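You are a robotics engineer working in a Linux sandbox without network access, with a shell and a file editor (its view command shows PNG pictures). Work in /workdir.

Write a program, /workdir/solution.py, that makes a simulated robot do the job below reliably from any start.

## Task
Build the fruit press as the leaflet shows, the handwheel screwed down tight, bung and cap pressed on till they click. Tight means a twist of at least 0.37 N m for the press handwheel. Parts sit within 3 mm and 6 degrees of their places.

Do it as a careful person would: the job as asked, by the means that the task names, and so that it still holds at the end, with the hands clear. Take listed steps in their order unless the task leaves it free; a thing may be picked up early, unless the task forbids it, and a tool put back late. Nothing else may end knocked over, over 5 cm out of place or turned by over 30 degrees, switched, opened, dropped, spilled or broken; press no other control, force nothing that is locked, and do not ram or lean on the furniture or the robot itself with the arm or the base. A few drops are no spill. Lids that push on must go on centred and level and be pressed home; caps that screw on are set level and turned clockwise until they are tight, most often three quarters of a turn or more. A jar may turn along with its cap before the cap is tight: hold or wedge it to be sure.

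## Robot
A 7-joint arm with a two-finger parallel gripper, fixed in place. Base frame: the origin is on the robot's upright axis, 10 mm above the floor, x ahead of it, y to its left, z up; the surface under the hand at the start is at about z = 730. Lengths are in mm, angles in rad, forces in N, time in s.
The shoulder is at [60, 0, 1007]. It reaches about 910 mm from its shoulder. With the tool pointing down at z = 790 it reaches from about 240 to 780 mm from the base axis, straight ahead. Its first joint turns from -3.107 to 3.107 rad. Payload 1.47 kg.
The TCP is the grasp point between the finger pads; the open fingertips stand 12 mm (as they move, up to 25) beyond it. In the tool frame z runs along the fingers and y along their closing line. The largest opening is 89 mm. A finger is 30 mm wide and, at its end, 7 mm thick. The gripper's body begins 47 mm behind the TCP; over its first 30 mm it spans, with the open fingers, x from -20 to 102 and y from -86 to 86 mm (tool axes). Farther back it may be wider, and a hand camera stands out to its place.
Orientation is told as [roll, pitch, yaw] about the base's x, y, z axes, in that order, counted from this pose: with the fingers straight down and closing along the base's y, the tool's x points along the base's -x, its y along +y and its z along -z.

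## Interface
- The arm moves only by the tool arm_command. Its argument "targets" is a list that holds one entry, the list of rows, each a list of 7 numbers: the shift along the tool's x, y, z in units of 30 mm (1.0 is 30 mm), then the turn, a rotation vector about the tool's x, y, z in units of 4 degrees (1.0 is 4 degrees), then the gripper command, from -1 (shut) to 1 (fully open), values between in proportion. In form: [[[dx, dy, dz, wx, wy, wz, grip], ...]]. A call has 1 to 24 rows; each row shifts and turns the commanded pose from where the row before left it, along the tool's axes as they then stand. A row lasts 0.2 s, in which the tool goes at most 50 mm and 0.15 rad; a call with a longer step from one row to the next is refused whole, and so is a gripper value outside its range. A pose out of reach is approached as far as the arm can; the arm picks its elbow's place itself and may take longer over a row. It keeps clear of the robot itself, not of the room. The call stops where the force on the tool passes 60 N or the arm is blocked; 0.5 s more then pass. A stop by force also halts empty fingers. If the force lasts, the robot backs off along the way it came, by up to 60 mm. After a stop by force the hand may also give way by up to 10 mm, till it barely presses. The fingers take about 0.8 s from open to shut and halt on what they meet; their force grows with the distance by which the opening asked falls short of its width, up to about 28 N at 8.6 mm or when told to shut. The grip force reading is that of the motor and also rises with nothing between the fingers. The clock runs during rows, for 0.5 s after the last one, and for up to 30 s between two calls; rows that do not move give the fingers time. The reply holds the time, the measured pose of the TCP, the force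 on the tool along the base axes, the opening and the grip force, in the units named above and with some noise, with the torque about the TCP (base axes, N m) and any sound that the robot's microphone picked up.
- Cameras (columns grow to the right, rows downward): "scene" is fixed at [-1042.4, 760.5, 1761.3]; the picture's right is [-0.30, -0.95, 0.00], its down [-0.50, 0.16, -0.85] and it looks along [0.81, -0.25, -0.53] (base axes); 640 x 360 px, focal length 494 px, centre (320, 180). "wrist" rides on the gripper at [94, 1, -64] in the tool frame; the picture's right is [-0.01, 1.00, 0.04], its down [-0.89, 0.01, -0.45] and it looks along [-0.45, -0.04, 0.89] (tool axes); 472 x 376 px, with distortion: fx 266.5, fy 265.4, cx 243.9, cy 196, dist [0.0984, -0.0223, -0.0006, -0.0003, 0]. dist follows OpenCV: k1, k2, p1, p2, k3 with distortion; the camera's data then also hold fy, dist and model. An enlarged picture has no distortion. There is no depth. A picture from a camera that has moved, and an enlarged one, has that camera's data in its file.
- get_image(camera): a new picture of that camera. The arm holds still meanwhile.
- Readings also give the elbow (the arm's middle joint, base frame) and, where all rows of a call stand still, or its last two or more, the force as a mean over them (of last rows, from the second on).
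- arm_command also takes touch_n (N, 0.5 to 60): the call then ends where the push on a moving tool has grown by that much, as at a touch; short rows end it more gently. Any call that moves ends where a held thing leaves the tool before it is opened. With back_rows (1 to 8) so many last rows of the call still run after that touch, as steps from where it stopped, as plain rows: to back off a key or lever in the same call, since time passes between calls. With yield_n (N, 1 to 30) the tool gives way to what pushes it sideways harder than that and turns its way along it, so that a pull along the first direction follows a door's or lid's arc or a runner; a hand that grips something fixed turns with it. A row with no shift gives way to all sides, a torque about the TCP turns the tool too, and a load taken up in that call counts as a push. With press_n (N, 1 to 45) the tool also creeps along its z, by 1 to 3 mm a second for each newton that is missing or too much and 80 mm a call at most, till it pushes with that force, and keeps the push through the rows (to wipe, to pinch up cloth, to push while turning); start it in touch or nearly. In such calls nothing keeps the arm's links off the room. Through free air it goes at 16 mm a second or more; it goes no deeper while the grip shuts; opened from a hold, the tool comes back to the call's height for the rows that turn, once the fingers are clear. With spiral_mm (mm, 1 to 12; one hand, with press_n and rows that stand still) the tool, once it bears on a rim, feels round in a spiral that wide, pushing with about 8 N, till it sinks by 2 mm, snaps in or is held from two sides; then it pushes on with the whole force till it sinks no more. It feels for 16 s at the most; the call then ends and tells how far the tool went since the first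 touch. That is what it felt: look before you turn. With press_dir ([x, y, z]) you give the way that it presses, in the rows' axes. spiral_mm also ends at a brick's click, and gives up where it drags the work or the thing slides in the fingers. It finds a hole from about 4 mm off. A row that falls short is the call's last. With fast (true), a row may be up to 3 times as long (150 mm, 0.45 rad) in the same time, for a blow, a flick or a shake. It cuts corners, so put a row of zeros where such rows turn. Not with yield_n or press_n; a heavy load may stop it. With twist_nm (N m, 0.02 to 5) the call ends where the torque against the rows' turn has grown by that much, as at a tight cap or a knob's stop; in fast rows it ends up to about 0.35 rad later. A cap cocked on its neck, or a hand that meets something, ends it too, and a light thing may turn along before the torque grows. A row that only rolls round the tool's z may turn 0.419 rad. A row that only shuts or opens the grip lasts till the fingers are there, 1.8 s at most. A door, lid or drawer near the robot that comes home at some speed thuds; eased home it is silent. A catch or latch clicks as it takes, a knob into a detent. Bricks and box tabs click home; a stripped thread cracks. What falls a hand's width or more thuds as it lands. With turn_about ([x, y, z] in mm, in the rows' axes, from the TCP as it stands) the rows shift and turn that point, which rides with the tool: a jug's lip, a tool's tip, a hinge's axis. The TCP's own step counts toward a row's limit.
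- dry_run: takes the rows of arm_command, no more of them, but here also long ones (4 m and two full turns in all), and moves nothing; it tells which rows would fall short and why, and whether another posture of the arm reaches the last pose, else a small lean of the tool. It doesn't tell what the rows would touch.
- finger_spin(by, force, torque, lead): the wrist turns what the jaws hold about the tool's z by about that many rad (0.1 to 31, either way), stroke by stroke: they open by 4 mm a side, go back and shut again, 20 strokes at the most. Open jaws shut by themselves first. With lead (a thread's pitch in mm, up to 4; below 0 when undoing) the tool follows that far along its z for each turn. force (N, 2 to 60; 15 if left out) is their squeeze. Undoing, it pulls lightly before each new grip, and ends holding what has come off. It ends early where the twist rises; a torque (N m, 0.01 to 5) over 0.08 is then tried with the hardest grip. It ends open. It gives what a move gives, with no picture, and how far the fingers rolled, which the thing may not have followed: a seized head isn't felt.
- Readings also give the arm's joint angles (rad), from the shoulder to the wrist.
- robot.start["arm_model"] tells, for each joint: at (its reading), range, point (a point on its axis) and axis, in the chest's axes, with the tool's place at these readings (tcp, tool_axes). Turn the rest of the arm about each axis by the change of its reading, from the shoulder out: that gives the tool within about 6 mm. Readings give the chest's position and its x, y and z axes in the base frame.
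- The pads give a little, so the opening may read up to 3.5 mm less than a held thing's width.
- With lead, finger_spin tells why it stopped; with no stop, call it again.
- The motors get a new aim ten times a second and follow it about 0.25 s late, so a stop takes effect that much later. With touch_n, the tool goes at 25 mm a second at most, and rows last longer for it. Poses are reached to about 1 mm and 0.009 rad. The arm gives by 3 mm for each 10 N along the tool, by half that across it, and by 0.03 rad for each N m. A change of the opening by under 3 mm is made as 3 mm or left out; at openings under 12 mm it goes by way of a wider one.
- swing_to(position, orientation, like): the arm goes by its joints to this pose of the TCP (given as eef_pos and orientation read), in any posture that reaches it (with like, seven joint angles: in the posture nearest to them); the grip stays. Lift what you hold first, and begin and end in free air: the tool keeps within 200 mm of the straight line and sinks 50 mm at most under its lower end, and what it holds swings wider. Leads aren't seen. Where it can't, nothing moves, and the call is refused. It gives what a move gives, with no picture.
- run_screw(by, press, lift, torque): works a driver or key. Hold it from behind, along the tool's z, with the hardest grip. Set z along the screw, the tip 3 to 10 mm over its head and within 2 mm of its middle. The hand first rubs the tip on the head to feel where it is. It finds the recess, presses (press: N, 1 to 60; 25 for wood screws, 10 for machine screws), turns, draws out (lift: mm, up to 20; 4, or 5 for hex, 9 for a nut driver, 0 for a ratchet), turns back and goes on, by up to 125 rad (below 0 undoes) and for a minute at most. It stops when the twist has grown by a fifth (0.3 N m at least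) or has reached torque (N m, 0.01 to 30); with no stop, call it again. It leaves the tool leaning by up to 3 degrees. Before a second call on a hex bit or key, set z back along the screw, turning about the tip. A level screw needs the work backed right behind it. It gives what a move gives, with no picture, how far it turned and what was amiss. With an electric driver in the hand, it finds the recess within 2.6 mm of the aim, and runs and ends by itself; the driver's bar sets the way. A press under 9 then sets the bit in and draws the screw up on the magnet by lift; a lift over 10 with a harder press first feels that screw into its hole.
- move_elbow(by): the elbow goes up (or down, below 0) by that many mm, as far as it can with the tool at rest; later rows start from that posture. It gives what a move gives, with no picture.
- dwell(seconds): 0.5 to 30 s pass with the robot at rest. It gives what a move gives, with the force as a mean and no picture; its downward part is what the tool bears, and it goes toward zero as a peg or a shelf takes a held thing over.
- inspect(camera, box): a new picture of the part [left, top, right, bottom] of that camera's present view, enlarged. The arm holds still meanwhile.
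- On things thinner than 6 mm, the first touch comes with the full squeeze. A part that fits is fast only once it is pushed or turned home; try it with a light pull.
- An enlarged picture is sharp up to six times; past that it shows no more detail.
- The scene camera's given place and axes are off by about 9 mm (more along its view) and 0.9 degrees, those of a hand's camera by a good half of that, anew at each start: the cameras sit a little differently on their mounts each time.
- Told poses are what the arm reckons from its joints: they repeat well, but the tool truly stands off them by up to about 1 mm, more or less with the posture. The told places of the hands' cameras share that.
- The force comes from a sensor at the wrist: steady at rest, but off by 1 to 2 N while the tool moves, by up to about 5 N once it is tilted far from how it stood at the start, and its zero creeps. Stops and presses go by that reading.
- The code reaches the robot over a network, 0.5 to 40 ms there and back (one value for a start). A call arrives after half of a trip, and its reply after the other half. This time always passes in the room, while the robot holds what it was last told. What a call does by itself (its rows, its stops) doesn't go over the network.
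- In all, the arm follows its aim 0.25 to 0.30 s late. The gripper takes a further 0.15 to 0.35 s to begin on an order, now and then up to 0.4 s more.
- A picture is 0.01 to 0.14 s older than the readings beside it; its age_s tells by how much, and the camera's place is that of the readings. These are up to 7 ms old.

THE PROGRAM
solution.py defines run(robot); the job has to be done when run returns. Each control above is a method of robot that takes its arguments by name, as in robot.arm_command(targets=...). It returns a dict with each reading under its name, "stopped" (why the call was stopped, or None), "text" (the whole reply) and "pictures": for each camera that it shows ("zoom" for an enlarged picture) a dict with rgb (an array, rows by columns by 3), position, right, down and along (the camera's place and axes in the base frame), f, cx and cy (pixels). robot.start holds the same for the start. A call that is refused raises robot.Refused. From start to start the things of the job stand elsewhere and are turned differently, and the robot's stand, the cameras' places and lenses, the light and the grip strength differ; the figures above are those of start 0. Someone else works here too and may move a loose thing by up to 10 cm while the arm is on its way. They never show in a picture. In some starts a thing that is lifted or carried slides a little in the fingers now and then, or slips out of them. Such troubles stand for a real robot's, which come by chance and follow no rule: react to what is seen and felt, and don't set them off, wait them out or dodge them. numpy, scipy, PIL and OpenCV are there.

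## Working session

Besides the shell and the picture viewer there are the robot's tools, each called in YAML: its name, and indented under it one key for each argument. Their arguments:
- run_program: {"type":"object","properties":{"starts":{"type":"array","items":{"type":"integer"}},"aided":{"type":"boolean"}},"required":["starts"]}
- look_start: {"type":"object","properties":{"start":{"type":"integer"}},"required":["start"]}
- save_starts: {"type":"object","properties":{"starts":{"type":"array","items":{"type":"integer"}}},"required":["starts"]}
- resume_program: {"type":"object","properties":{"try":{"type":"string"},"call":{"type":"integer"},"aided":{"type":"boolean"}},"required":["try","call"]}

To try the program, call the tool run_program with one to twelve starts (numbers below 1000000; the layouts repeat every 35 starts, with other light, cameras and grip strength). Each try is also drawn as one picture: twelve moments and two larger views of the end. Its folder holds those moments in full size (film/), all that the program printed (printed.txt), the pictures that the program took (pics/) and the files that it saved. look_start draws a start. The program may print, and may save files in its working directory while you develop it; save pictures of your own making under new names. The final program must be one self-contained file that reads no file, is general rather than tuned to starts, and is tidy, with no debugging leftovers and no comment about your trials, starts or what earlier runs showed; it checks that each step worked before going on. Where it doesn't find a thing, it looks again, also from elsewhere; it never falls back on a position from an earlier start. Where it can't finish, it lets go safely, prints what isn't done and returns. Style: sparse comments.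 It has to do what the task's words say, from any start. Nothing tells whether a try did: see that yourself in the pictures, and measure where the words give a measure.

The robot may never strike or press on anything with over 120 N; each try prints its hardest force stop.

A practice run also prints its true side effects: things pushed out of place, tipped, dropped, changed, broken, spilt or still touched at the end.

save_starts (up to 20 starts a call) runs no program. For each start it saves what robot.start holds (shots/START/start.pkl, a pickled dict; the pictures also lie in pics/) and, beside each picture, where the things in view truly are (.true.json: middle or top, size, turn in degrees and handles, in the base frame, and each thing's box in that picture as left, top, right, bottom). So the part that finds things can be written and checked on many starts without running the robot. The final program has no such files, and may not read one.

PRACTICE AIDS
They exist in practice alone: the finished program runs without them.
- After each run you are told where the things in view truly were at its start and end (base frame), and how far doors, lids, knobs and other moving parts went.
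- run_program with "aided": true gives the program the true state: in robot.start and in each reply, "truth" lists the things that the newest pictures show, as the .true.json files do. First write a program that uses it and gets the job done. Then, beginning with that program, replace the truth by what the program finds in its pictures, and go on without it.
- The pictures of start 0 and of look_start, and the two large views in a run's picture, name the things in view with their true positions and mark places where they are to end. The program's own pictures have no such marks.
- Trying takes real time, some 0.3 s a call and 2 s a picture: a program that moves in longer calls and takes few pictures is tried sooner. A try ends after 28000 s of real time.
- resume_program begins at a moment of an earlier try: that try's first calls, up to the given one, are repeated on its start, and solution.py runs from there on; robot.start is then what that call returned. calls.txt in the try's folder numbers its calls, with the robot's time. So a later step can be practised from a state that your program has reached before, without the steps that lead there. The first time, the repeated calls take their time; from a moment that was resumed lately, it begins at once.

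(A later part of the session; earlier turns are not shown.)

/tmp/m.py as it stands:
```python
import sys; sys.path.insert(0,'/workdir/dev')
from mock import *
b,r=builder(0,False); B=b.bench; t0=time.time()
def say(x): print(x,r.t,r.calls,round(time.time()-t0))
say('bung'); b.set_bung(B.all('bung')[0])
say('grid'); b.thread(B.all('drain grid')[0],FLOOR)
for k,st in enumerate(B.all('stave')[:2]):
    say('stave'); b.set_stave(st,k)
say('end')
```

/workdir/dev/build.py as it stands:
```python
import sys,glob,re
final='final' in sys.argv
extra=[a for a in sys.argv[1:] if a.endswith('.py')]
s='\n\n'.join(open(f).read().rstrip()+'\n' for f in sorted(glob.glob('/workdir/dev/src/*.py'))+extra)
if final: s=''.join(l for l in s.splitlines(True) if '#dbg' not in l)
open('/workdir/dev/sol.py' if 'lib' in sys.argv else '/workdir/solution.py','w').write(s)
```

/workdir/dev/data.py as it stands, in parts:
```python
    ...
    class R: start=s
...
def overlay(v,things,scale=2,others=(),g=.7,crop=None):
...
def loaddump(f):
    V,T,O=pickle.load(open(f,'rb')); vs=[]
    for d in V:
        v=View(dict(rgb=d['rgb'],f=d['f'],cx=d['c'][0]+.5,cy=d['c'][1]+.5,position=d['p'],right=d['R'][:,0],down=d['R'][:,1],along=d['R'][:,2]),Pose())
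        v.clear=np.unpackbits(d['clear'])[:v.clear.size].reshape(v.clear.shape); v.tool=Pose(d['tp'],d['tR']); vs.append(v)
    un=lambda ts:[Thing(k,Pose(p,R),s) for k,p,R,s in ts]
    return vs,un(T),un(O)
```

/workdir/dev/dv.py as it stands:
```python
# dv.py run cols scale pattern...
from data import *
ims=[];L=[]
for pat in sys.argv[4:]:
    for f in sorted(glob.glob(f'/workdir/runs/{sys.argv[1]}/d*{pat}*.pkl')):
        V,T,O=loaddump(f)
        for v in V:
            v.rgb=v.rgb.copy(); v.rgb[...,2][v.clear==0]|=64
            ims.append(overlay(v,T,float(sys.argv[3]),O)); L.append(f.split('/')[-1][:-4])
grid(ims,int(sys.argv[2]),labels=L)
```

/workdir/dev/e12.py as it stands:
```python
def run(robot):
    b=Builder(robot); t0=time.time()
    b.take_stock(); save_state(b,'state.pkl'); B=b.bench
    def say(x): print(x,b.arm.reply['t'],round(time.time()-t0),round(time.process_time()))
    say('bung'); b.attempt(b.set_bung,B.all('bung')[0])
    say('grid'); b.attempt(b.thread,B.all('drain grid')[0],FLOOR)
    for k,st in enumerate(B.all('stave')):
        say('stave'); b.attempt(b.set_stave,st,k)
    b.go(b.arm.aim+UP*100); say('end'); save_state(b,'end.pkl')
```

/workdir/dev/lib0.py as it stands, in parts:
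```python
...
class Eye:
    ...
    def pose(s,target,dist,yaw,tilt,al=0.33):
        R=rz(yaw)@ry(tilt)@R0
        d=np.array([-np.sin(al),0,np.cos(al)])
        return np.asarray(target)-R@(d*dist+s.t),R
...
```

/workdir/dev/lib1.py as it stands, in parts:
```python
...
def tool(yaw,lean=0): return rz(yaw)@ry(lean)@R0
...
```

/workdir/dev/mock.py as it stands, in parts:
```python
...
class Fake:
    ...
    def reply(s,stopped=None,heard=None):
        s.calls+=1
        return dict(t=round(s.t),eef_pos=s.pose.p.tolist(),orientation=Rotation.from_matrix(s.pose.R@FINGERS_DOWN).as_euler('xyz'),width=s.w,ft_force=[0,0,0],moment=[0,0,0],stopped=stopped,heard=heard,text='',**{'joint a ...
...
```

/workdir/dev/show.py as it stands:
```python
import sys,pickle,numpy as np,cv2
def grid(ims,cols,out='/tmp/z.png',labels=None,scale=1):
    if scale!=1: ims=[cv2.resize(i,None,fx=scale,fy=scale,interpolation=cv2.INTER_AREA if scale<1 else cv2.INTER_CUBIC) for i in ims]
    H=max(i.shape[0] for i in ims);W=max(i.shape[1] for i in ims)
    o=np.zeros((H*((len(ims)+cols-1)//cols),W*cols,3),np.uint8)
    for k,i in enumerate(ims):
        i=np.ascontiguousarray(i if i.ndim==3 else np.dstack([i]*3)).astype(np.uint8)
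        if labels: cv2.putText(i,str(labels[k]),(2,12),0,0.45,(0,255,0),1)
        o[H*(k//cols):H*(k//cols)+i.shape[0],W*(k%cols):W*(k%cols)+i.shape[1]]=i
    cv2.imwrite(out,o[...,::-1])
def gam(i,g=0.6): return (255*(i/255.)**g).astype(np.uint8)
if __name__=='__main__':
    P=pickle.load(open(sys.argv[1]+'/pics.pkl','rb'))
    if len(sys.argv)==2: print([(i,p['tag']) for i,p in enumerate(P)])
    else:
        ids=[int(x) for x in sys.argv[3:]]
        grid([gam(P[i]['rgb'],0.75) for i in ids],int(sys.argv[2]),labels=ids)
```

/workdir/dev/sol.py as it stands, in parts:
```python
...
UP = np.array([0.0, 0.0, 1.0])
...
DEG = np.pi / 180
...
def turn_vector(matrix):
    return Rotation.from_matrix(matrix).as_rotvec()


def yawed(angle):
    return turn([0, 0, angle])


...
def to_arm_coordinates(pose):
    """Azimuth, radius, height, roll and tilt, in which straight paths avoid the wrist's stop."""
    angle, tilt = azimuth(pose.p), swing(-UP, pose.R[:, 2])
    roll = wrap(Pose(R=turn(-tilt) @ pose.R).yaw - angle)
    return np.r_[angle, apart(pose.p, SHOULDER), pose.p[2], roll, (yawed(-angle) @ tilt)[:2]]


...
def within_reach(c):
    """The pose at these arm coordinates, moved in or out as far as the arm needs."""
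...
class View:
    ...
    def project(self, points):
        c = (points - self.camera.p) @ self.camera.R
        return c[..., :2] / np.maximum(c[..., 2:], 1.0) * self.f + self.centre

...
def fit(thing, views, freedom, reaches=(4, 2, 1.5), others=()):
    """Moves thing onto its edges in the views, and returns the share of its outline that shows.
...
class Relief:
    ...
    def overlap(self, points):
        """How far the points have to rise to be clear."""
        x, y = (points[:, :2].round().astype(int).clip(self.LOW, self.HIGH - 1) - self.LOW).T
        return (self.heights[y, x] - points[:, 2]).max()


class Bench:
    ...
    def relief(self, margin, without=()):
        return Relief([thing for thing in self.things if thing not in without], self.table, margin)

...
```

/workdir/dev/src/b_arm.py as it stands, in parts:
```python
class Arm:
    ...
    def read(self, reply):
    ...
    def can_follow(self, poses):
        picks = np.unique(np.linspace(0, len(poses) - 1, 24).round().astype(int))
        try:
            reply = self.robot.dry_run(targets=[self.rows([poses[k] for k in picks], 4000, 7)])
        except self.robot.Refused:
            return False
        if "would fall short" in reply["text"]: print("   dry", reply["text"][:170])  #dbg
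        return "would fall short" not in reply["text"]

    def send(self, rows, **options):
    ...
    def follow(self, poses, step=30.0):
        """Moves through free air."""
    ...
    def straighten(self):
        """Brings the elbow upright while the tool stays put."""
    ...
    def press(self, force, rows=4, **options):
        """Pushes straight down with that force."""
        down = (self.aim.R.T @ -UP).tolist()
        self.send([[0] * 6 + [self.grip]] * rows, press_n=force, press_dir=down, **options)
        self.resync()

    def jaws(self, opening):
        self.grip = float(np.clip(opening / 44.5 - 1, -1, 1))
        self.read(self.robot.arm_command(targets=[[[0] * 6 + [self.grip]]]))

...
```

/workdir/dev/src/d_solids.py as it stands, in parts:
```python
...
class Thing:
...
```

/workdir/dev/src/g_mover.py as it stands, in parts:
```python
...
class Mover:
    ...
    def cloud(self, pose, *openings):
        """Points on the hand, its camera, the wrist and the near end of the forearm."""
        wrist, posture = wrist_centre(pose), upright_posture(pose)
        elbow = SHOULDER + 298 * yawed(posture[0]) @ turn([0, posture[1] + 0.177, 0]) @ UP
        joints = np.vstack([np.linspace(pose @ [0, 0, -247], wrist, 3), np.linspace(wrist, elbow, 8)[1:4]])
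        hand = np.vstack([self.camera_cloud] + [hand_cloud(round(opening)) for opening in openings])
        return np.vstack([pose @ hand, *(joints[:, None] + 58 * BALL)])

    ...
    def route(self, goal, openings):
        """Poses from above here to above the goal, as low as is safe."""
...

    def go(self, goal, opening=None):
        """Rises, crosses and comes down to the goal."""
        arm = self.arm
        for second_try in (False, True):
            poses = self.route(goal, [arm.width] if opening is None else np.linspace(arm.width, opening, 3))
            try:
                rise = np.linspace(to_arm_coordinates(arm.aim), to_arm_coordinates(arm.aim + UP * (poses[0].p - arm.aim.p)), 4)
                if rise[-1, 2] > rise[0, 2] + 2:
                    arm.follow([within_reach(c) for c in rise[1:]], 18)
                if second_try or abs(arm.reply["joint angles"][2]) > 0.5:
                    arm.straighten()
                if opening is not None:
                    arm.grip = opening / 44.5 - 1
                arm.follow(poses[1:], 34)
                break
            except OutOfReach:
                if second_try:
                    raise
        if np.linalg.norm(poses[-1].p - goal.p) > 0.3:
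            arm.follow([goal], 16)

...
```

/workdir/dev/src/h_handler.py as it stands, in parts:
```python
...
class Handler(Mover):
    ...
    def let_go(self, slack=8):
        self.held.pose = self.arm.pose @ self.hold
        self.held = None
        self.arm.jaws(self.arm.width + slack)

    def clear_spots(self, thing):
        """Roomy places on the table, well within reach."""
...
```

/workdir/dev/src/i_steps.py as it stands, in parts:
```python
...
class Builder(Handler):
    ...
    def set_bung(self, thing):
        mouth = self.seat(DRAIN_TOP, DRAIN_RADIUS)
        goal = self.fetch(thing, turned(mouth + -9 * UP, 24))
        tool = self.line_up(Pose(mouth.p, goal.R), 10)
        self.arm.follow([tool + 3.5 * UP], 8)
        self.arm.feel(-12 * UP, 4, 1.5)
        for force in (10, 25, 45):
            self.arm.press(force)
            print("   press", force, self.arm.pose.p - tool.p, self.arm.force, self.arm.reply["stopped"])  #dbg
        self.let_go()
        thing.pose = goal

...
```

```bash
cd /workdir
python3 - <<'E'
import re
def sub(f,a,b):
    p='/workdir/dev/src/'+f; s=open(p).read(); assert s.count(a)==1,(f,a,s.count(a)); open(p,'w').write(s.replace(a,b))
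sub('b_arm.py','''        if "would fall short" in reply["text"]: print("   dry", reply["text"][:170])  #dbg
        return "would fall short" not in reply["text"]
''','''        text = reply["text"]
        if "would fall short" in text: print("   dry", text[text.find("("):][:130])  #dbg
        return "would fall short" not in text or ("joint 1 at" in text and "another posture" in text)
''')
sub('g_mover.py','''    def go(self, goal, opening=None):
        """Rises, crosses and comes down to the goal."""
        arm = self.arm
        for second_try in (False, True):
            poses = self.route(goal, [arm.width] if opening is None else np.linspace(arm.width, opening, 3))
            try:
                rise = np.linspace(to_arm_coordinates(arm.aim), to_arm_coordinates(arm.aim + UP * (poses[0].p - arm.aim.p)), 4)
                if rise[-1, 2] > rise[0, 2] + 2:
                    arm.follow([within_reach(c) for c in rise[1:]], 18)
                if second_try or abs(arm.reply["joint angles"][2]) > 0.5:
                    arm.straighten()
                if opening is not None:
                    arm.grip = opening / 44.5 - 1
                arm.follow(poses[1:], 34)
                break
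            except OutOfReach:
                if second_try:
                    raise
''','''    def rise(self, height):
        arm = self.arm
        if height > 2:
            arm.follow([within_reach(to_arm_coordinates(arm.aim + UP * height * k / 3)) for k in (1, 2, 3)], 18)
        if abs(arm.reply["joint angles"][2]) > 0.5:
            arm.straighten()

    def go(self, goal, opening=None):
        """Rises, crosses and comes down to the goal."""
        arm = self.arm
        for tries_left in (2, 1, 0):
            poses = self.route(goal, [arm.width] if opening is None else np.linspace(arm.width, opening, 3))
            try:
                self.rise(poses[0].p[2] - arm.aim.p[2])
                if opening is not None:
                    arm.grip = opening / 44.5 - 1
                arm.follow(poses[1:], 34)
                break
            except OutOfReach:
                if not tries_left:
                    raise
                arm.straighten()
''')
sub('h_handler.py','''        self.held.pose = self.arm.pose @ self.hold
        self.held = None
        self.arm.jaws(self.arm.width + slack)
''','''        self.held.pose = self.arm.pose @ self.hold
        self.held = None
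        self.arm.jaws(self.arm.width + slack)
        self.rise(self.bench.relief(12).overlap(self.cloud(self.arm.aim, self.arm.width)))
''')
sub('i_steps.py','''        for force in (10, 25, 45):
            self.arm.press(force)
            print("   press", force, self.arm.pose.p - tool.p, self.arm.force, self.arm.reply["stopped"])  #dbg
''','''        for force in (10, 30, 1):
            self.arm.press(force)
            print("   press", force, self.arm.pose.p - tool.p, self.arm.force, self.arm.reply["stopped"])  #dbg
        print(self.arm.reply["text"])  #dbg
''')
E
cat > dev/ed.py <<'E'
def sub(f,a,b):
    import glob
    p,=glob.glob('/workdir/dev/src/'+f+'*'); s=open(p).read(); assert s.count(a)==1,(f,a,s.count(a)); open(p,'w').write(s.replace(a,b))
E
python3 dev/build.py dev/e12.py && python3 -c "import solution" && python3 /tmp/m.py | tail -3
```

```text
   probe [0. 0. 0.] False [-0.  0. -6.] [0 0 0]
   lower -4.0 [0 0 0]
end 120.40000000000077 93 4
```

run_program:
  starts: [0]

```text
start 0: the program ran to its end; ended at 576 s after 452 calls; force stops 1, the hardest at 60 N; side effects: none; picture: runs/026_start0/film.png
truly, at the start (base frame, mm): oak stave middle [-2.0, 480.0, 782.0], turned -103.0 degrees; oak stave middle [40.0, 470.0, 782.0], turned -103.0 degrees; oak stave middle [82.0, 461.0, 782.0], turned -103.0 degrees; oak stave middle [123.0, 451.0, 782.0], turned -103.0 degrees; oak stave middle [165.0, 442.0, 782.0], turned -103.0 degrees; oak stave middle [13.0, 543.0, 782.0], turned -103.0 degrees; oak stave middle [54.0, 534.0, 782.0], turned -103.0 degrees; oak stave middle [96.0, 524.0, 782.0], turned -103.0 degrees; oak stave middle [138.0, 515.0, 782.0], turned -103.0 degrees; oak stave middle [179.0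, 505.0, 782.0], turned -103.0 degrees; basket hoop middle [464.0, 130.0, 741.0], turned -166.0 degrees; drain grid middle [600.0, -76.0, 739.0], turned -120.0 degrees; pressing plate middle [797.0, 195.0, 761.0], turned -133.0 degrees; pressing block middle [705.0, -110.0, 741.0], turned -142.0 degrees; pressing block middle [644.0, 24.0, 741.0], turned 125.0 degrees; thrust ring middle [267.0, 198.0, 734.0], turned -125.0 degrees
truly, at the end (base frame, mm): oak stave middle [367.0, 313.0, 811.0], turned -64.0 degrees; oak stave middle [379.0, 381.0, 811.0], turned -136.0 degrees; oak stave middle [446.0, 390.0, 811.0], turned 152.0 degrees; oak stave middle [477.0, 329.0, 811.0], turned -99.0 degrees; oak stave middle [428.0, 282.0, 811.0], turned -172.0 degrees; oak stave middle [362.0, 349.0, 811.0], turned -100.0 degrees; oak stave middle [411.0, 396.0, 811.0], turned -172.0 degrees; oak stave middle [472.0, 364.0, 811.0], turned -64.0 degrees; oak stave middle [460.0, 297.0, 811.0], turned -135.0 degrees; oak stave middle [393.0, 288.0, 811.0], turned -28.0 degrees; basket hoop middle [464.0, 130.0, 741.0], turned -166.0 degrees; drain grid middle [419.0, 338.0, 773.0], turned -66.0 degrees; pressing plate middle [797.0, 195.0, 761.0], turned -133.0 degrees; pressing block middle [705.0, -110.0, 741.0], turned -142.0 degrees; pressing block middle [644.0, 24.0, 741.0], turned 125.0 degrees; thrust ring middle [267.0, 198.0, 734.0], turned -125.0 degrees
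e [-0.5  0.1 -2. ] [-0.4  0.  -0.2]
   probe [1.5 0.  0. ] True [ 0.4  1.2 -1. ] [-0.4  0.1 -0.2]
   probe [0.8 1.3 0. ] True [-0.6  1.8 -0.9] [-0.3 -0.2 -0.3]
   probe [-0.7  1.3  0. ] True [-1.8  1.3 -1.2] [-0.4 -0.2 -0.4]
   probe [-1.5  0.   0. ] False [-1.6 -0.3 -5.2] [ 1.4 -0.6  0. ]
   lower 0.8 [ 0.6 -0.4  0.6]
stave 453.6 440 39
   plan 8.6 [  1.6 526.1 839.   -0.2  -0.1  -0.4] [  0.9 524.4 866.4  -0.7  -0.3  -0.3]
   check stave 0.55 [-0.5 -0.6 -0. ] yaw 2.1 tilt 0.2 s 1.000
   grip w 9.9 of 10.2 [ 0.6  0.1 -0.2] [ 0.3 -0.1  0.1]
   hold 0.00 foot [0. 0. 0.] turn [0. 0. 0.] s 1.000
   base 0.53 [0.1 0.2 0.2] 0.03
   probe [0. 0. 0.] True [-0.7 -0.1 -0.6] [-0.1 -0.1 -0.1]
   probe [1.5 0.  0. ] True [ 1.7 -0.2  1. ] [ 0.1 -0.2  0.4]
   probe [0.8 1.3 0. ] True [1.4 2.1 0.9] [0.2 0.  0.2]
   probe [-0.7  1.3  0. ] True [-0.9  1.7 -1.3] [-0.2 -0.2 -0.1]
   probe [-1.5  0.   0. ] False [-2.4  0.2 -5.7] [ 0.4  0.1 -0.4]
   lower 1.1 [ 0.  -0.1  0.5]
stave 487.8 475 39
   plan 8.5 [  1.6 463.1 839.   -0.3  -0.1  -0.4] [  0.9 489.8 866.4  -0.1  -0.   -0.4]
   check stave 0.62 [-0.1  1.2 -0.6] yaw 1.3 tilt 0.9 s 0.991
   grip w 9.9 of 10.2 [ 0.3 -0.7  0.3] [ 0.4 -0.1  0. ]
   hold 0.00 foot [0. 0. 0.] turn [0. 0. 0.] s 1.000
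   base 0.51 [0.5 0.6 0.3] 0.02
   probe [0. 0. 0.] False [-0.3 -0.3 -6.1] [ 0.4 -0.3 -0.4]
   lower 1.0 [ 0.3 -0.3  0.3]
stave 510.6 498 40
   plan 8.6 [  1.7 537.7 839.   -0.3  -0.1  -0.4] [  0.8 455.9 866.4   0.6   0.2  -0.4]
   check stave 0.67 [-0.6 -1.   0. ] yaw 0.2 tilt 0.2 s 1.000
   grip w 9.9 of 10.2 [ 0.4 -0.3  0.1] [0.4 0.  0. ]
   hold 0.00 foot [0. 0. 0.] turn [0. 0. 0.] s 1.000
   base 0.49 [0.4 0.1 0.2] 0.00
   probe [0. 0. 0.] True [-0.1  0.  -0.3] [ 0.2 -0.2  0. ]
   probe [1.5 0.  0. ] True [-0.1 -1.8 -0.3] [ 0.5 -0.1 -0.1]
   probe [0.8 1.3 0. ] True [ 1.4 -0.9  0.9] [ 0.4 -0.1  0.5]
   probe [-0.7  1.3  0. ] True [ 0.1  1.2 -0.1] [ 0.4 -0.5  0. ]
   probe [-1.5  0.   0. ] True [-0.8  1.  -0.8] [0.4 0.  0.3]
   probe [-0.8 -1.3  0. ] False [-1.8  0.5 -5.5] [ 1.1 -0.3 -0.1]
   lower 1.3 [ 0.9 -0.1  0.6]
stave 547.1 536 41
   plan 8.8 [  1.7 476.2 839.   -0.4  -0.2  -0.4] [  0.8 437.  866.4   1.3   0.4  -0.1]
   check stave 0.70 [-0.3  0.7 -0.1] yaw 0.4 tilt 0.4 s 0.998
   grip w 10.5 of 10.2 [-0.3  0.2  0.2] [ 0.5 -0.2  0.1]
   hold 0.00 foot [0. 0. 0.] turn [0. 0. 0.] s 1.000
   base 0.52 [0.4 0.  0.2] 0.01
   probe [0. 0. 0.] False [-0.5 -0.1 -5.7] [ 0.4 -0.2  0. ]
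   lower 1.2 [ 0.4 -0.2  0.7]
end 575.6 559 41
```

```bash
cd /workdir && sed -n 24,125p runs/026_start0/printed.txt | cut -c1-200; python3 dev/dv.py 026_start0 4 0.8 hold_stave
```

```text
   grip w 19.7 of 20.8 [0.1 0.  0. ] [ 0.  -0.   0.3]
   hold 0.54 foot [-0.3 -0.1  0.1] turn [-0.  -0.3 -0. ] s 0.997
   base 0.52 [ 0.2 -0.   0.2] -0.00
   press 10 [-0.2 -0.1 -4.2] [-4.2 -2.6  8.8] None
   heard snap 149.3
   press 30 [-0.3  0.1 -8.3] [-9.9 -8.  24.9] None
   press 1 [-0.4  0.1 -8.3] [-1.8 -1.2  3.4] None
t: 150.6
eef_pos: [380.3, 263.3, 811.7]
orientation: [0.0, 0.004, -2.58]
ft_force: [-0.4, -0.2, -0.2]
mean force: [-1.82, -1.18, 3.44]
moment: [0.0, 0.05, -0.02]
width: 20.7
grasp_force: 27.6
joint angles: [1.293, 0.105, -0.599, 2.443, 0.105, 0.611, 0.049]
elbow: [108.9, 63.0, 1293.9]
joints allow a turn about the tool's z of: [3.491, -3.142]
chest position: [-0.0, 0.0, 1007.1]
chest axes: [[1.0, 0.0, 0.0], [0.0, 1.0, 0.0], [0.0, 0.0, 1.0]]
grid 154.4 153 31
   plan 3.5 [ -0.1 539.7 765.7  -0.1  -0.1  -0.7] [  0.8 488.  856.8   0.1   0.   -0.7]
   check drain grid 0.57 [ 0.5  0.8 -0. ] yaw 0.0 tilt 0.0 s 0.999
   grip w 23.5 of 24.0 [-0.2  0.  -0. ] [-0.2  0.   0.1]
   hold 0.72 foot [-0.1  0.1  0.2] turn [ 0.  -0.5  0. ] s 1.008
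   base 0.63 [0.1 0.4 0.3] -0.00
   probe [0. 0. 0.] False [ 0.1 -0.7 -5.9] [ 0.2 -0.1 -1. ]
   lower -4.6 [ 0.1  0.  -0.9]
stave 183.8 180 31
   plan 8.8 [  1.3 511.6 839.    0.    0.   -0.4] [  0.7 437.5 866.4  -1.2  -0.4  -0.2]
   check stave 0.58 [-0.7 -1.   0.1] yaw 0.3 tilt 0.2 s 1.001
   grip w 10.5 of 10.2 [-0.4 -0.4 -0.3] [ 0.3 -0.1  0.3]
stave: it slipped out of the fingers
   look_for stave ['0.19', '0.11', '0.06'] [234.5 383.3 735.6] [-66.8 -26.    5.1]
   plan 3.3 [  1.1 430.3 761.9  -0.5   0.3   0.5] [  1.1 511.8 786.6  -0.1  -0.1  -1. ]
   check stave 0.61 [ 0.2  0.1 -1.3] yaw 0.8 tilt 90.8 s 0.991
   grip w 28.6 of 28.5 [-0.3  0.1 -0.1] [ 0.  -0.   0.3]
   hold 0.75 foot [ 0.3 -0.  -0.3] turn [-0.   0.7  0. ] s 0.975
   down [ 0.1  0.4 -0.2]
   plan 9.2 [  1.1 537.3 832.9   1.5   0.4  -0. ] [  0.7 437.5 866.4  -1.2  -0.4  -0.2]
   check stave 0.66 [ 0.1  0.2 -0.6] yaw 0.6 tilt 0.3 s 0.991
   grip w 10.5 of 10.2 [ 0.7  0.1 -0.3] [ 0.3 -0.1  0.2]
   hold 0.00 foot [0. 0. 0.] turn [0. 0. 0.] s 1.000
   base 0.52 [0.2 0.2 0.3] -0.02
   probe [0. 0. 0.] False [-0.4  0.2 -7.1] [ 0.  -0.1 -0.2]
   lower -3.1 [ 0.4  0.2 -0.3]
stave 259.6 246 35
   plan 8.6 [  1.3 446.6 839.    0.    0.   -0.4] [  0.7 457.7 866.4  -0.5  -0.2  -0.4]
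   check stave 0.68 [-0.3  0.6 -0.2] yaw 0.4 tilt 0.2 s 0.997
   grip w 10.5 of 10.2 [-0.4  0.  -0.6] [ 0.5 -0.2  0.2]
   hold 0.00 foot [0. 0. 0.] turn [0. 0. 0.] s 1.000
   base 0.52 [-0.2  0.1  0.4] -0.00
   probe [0. 0. 0.] True [-0.2  0.2 -2.1] [ 0.  -0.1  0. ]
   probe [1.5 0.  0. ] True [ 1.1  0.1 -1. ] [0.3 0.  0. ]
   probe [0.8 1.3 0. ] True [ 0.7  1.7 -1.4] [ 0.  -0.4  0.2]
   probe [-0.7  1.3  0. ] False [-0.7  1.2 -5.4] [ 0.3 -0.5  0. ]
   lower 0.8 [ 0.1 -0.2  0.2]
stave 292.8 278 36
   plan 8.5 [  1.4 513.  839.   -0.1  -0.   -0.4] [  0.6 492.2 866.4   0.1   0.1  -0.4]
   check stave 0.69 [-0.1  0.6 -0.3] yaw 0.5 tilt 0.5 s 0.996
   grip w 10.5 of 10.2 [-0.2 -0.1 -0. ] [ 0.4 -0.1  0.3]
   hold 0.00 foot [0. 0. 0.] turn [0. 0. 0.] s 1.000
   base 0.53 [0.1 0.5 0.3] 0.00
   probe [0. 0. 0.] True [-0.1 -0.1 -1.9] [ 0.5 -0.3  0. ]
   probe [1.5 0.  0. ] True [ 0.1 -0.5 -1.7] [-0.1 -0.4  0.5]
   probe [0.8 1.3 0. ] True [ 0.4  0.4 -1.5] [ 0.1 -0.5  0.5]
   probe [-0.7  1.3  0. ] True [-0.   0.9 -1.7] [ 1.3 -0.8  0.9]
   probe [-1.5  0.   0. ] True [-1.6  0.8 -1.7] [ 0.8 -0.7  0.1]
   probe [-0.8 -1.3  0. ] False [-1.6 -0.1 -6.1] [ 2.5  1.3 -0.3]
   lower 0.7 [1.7 0.8 0.4]
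stave 334.2 319 37
   plan 8.6 [  1.4 448.1 839.   -0.1  -0.   -0.4] [  0.7 526.3 866.4   0.7   0.3  -0.3]
   check stave 0.65 [-0.3  0.6 -0.1] yaw 0.8 tilt 0.2 s 0.999
   grip w 9.9 of 10.2 [ 0.1 -0.2 -0.4] [ 0.5 -0.2  0.3]
   hold 0.00 foot [0. 0. 0.] turn [0. 0. 0.] s 1.000
   base 0.53 [0.5 0.3 0.3] 0.02
   probe [0. 0. 0.] True [ 0.2 -0.2 -1.4] [ 0.5 -0.4  0.1]
   probe [1.5 0.  0. ] True [ 0.1 -1.2 -1.5] [ 0.2 -0.2  0.2]
   probe [0.8 1.3 0. ] True [ 1.3 -0.5 -0.3] [ 0.4 -0.5  0. ]
   probe [-0.7  1.3  0. ] True [ 0.4  0.1 -1.1] [ 0.3 -0.4  0.2]
   probe [-1.5  0.   0. ] True [-0.4  0.5 -2.1] [ 0.8 -0.3  0.3]
   probe [-0.8 -1.3  0. ] False [-1.5  0.3 -5.7] [0.5 0.8 0.2]
   lower 1.1 [1.  0.9 0.3]
stave 375.6 361 37
   plan 8.9 [  1.5 517.8 839.   -0.2  -0.1  -0.4] [  0.7 548.3 866.4   1.3   0.4  -0.1]
   check stave 0.55 [-0.6  0.7 -0.1] yaw 0.2 tilt 0.2 s 0.999
   grip w 9.9 of 10.2 [ 0.  -0.1 -0.1] [ 0.3 -0.2  0.1]
   hold 0.00 foot [0. 0. 0.] turn [0. 0. 0.] s 1.000
   base 0.52 [0.5 0.2 0.3] 0.03
   probe [0. 0. 0.] True [-0.2  0.  -1.9] [ 0.3 -0.2  0.1]
   probe [1.5 0.  0. ] True [-0.9 -1.2 -1. ] [ 0.1 -0.2  0.2]
   probe [0.8 1.3 0. ] True [ 0.7 -0.9 -1.1] [ 0.2 -0.3  0.5]
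   probe [-0.7  1.3  0. ] True [ 0.4 -0.  -2.4] [ 0.5 -0.4  0.1]
   probe [-1.5  0.   0. ] True [ 0.2  1.  -1.9] [ 0.5 -0.3  0.2]
   probe [-0.8 -1.3  0. ] False [-1.   1.  -5.6] [1.1 0.9 0.3]
   lower 1.1 [0.5 0.6 0.8]
stave 415.7 402 38
   plan 8.8 [  1.5 453.7 839.   -0.2  -0.1  -0.4] [  0.8 547.4 866.4  -1.3  -0.4  -0.1]
   check stave 0.75 [-0.2  0.9 -0.4] yaw 0.4 tilt 0.4 s 0.993
   grip w 10.5 of 10.2 [ 1.1  0.2 -0.4] [ 0.4 -0.1  0. ]
   hold 0.00 foot [0. 0. 0.] turn [0. 0. 0.] s 1.000
   base 0.52 [-0.  -0.   0.3] 0.02
```

View /tmp/z.png

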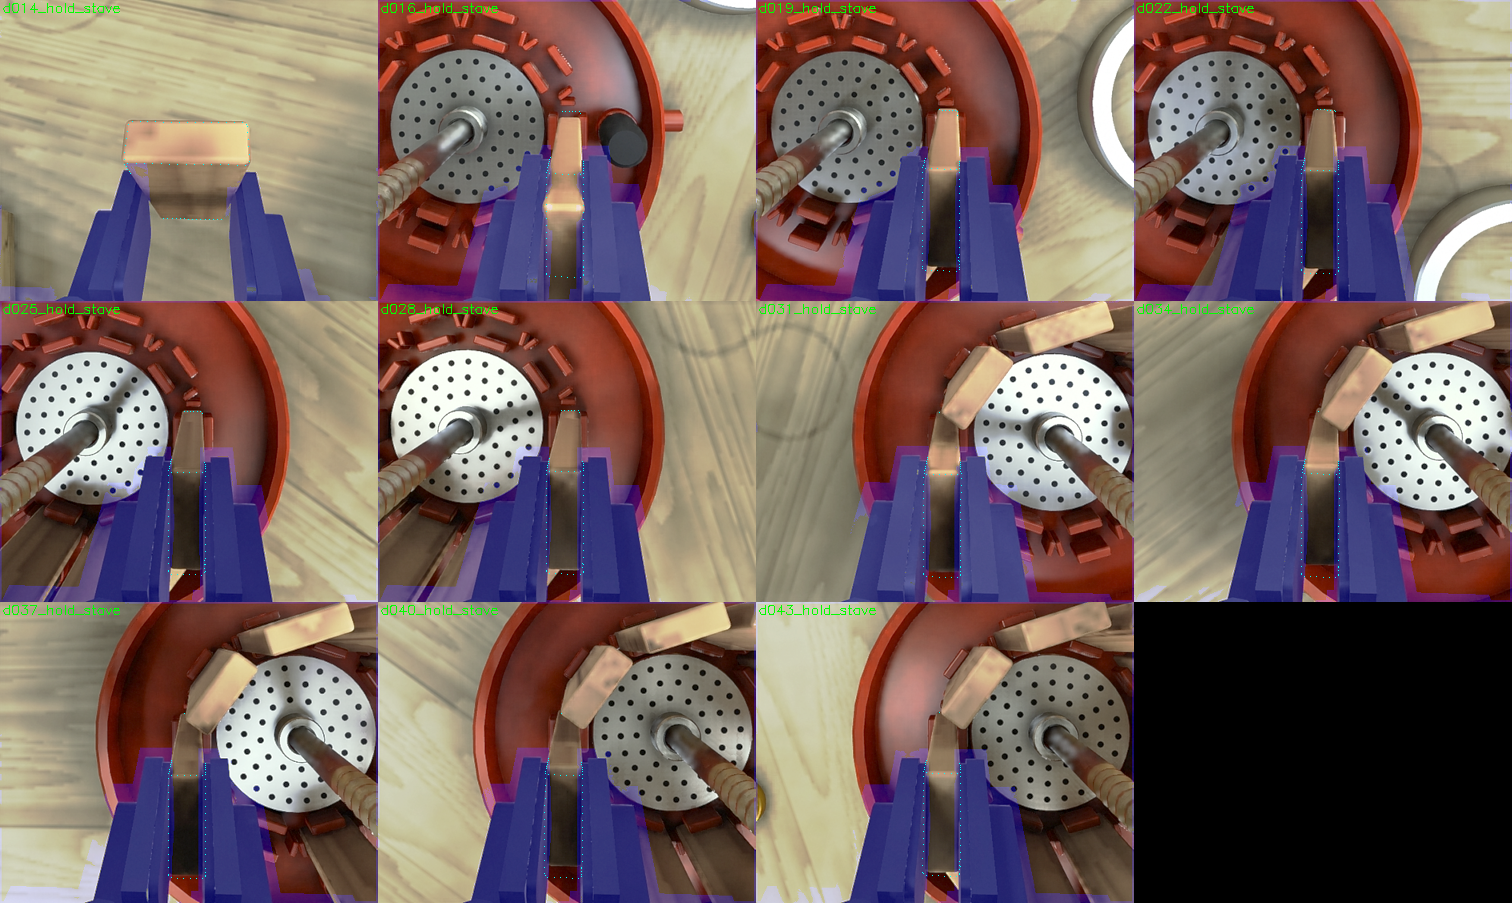

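```bash
cd /workdir && grep -n -i "stop\|force" runs/026_start0/printed.txt | head; grep -v "arm_command$\|inspect$\|dry_run$\|swing_to$" runs/026_start0/calls.txt | head
```

```text
34:ft_force: [-0.4, -0.2, -0.2]
35:mean force: [-1.82, -1.18, 3.44]
38:grasp_force: 27.6
3 2.9 s get_image
```

```bash
cd /workdir && python3 - <<'E'
import sys; sys.path.insert(0,'dev')
from ed import sub
sub('e_','np.clip(thing.radius / 30, 1, 2.5), others)','0.7 if thing.kind == "stave" else np.clip(thing.radius / 30, 1, 2.5), others)')
sub('e_','len(steps) < 25','len(steps) < 12')
sub('b_','''        if reply.get("heard"): print''','''        if reply.get("stopped") and "as was asked" not in reply["stopped"]: print("   STOPPED", reply["t"], reply["stopped"][:90], self.pose.p, [f.name for f in traceback.extract_stack()[-6:-1]])  #dbg
        if reply.get("heard"): print''')
sub('z_','import pickle, time','import pickle, time, traceback')
E
cat > /tmp/t.py <<'E'
import sys; sys.path.insert(0,'/workdir/dev')
from data import *
ims=[]
for f in sorted(glob.glob('/workdir/runs/026_start0/d*hold_stave.pkl'))[1:]:
    V,T,O=loaddump(f); v=V[0]; tool=v.tool; thing=T[0]
    x, y, z = tool.R.T
    lever = thing.pose.p - tool @ [0, 0, 18]
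    loose = np.array([np.r_[shift + np.cross(spin, lever), spin, 0] for shift, spin in (
            (x, 0 * x), (z, 0 * x), (0.3 * y, 0 * x), (0 * x, 0.04 * y), (0 * x, 0.003 * x), (0 * x, 0.003 * z))])
    seen = Thing(thing.kind, thing.pose, thing.size)
    s=fit(seen,V,loose,(8,4,2,1.5),O)
    print("%.2f"%s,"foot", (seen.pose.p - thing.pose.p) @ yawed(tool.yaw), "turn", turn_vector(seen.pose.R @ thing.pose.R.T) @ tool.R / DEG)
    im=overlay(v,[seen],3,O); u=(v.project(thing.middle)*3).astype(int)
    ims.append(im[max(u[1]-260,0):u[1]+520,u[0]-80:u[0]+80])
grid(ims,10)
E
python3 /tmp/t.py
```

```text
0.67 foot [-3.1  0.2 -0.5] turn [ 0.1 -1.9  0. ]
0.74 foot [ 0.7 -0.2 -0.8] turn [-0.1  0.2 -0. ]
0.65 foot [ 0.3  0.3 -1.1] turn [ 0.1 -0.2  0. ]
0.63 foot [ 0.8 -0.1 -0.1] turn [-0.   0.6 -0. ]
0.71 foot [ 0.2 -0.4  0. ] turn [-0.1 -0.6 -0. ]
0.00 foot [0. 0. 0.] turn [0. 0. 0.]
0.51 foot [ 2.  -0.  -0.7] turn [-0.   0.5 -0. ]
0.00 foot [0. 0. 0.] turn [0. 0. 0.]
0.00 foot [0. 0. 0.] turn [0. 0. 0.]
0.00 foot [0. 0. 0.] turn [0. 0. 0.]
```

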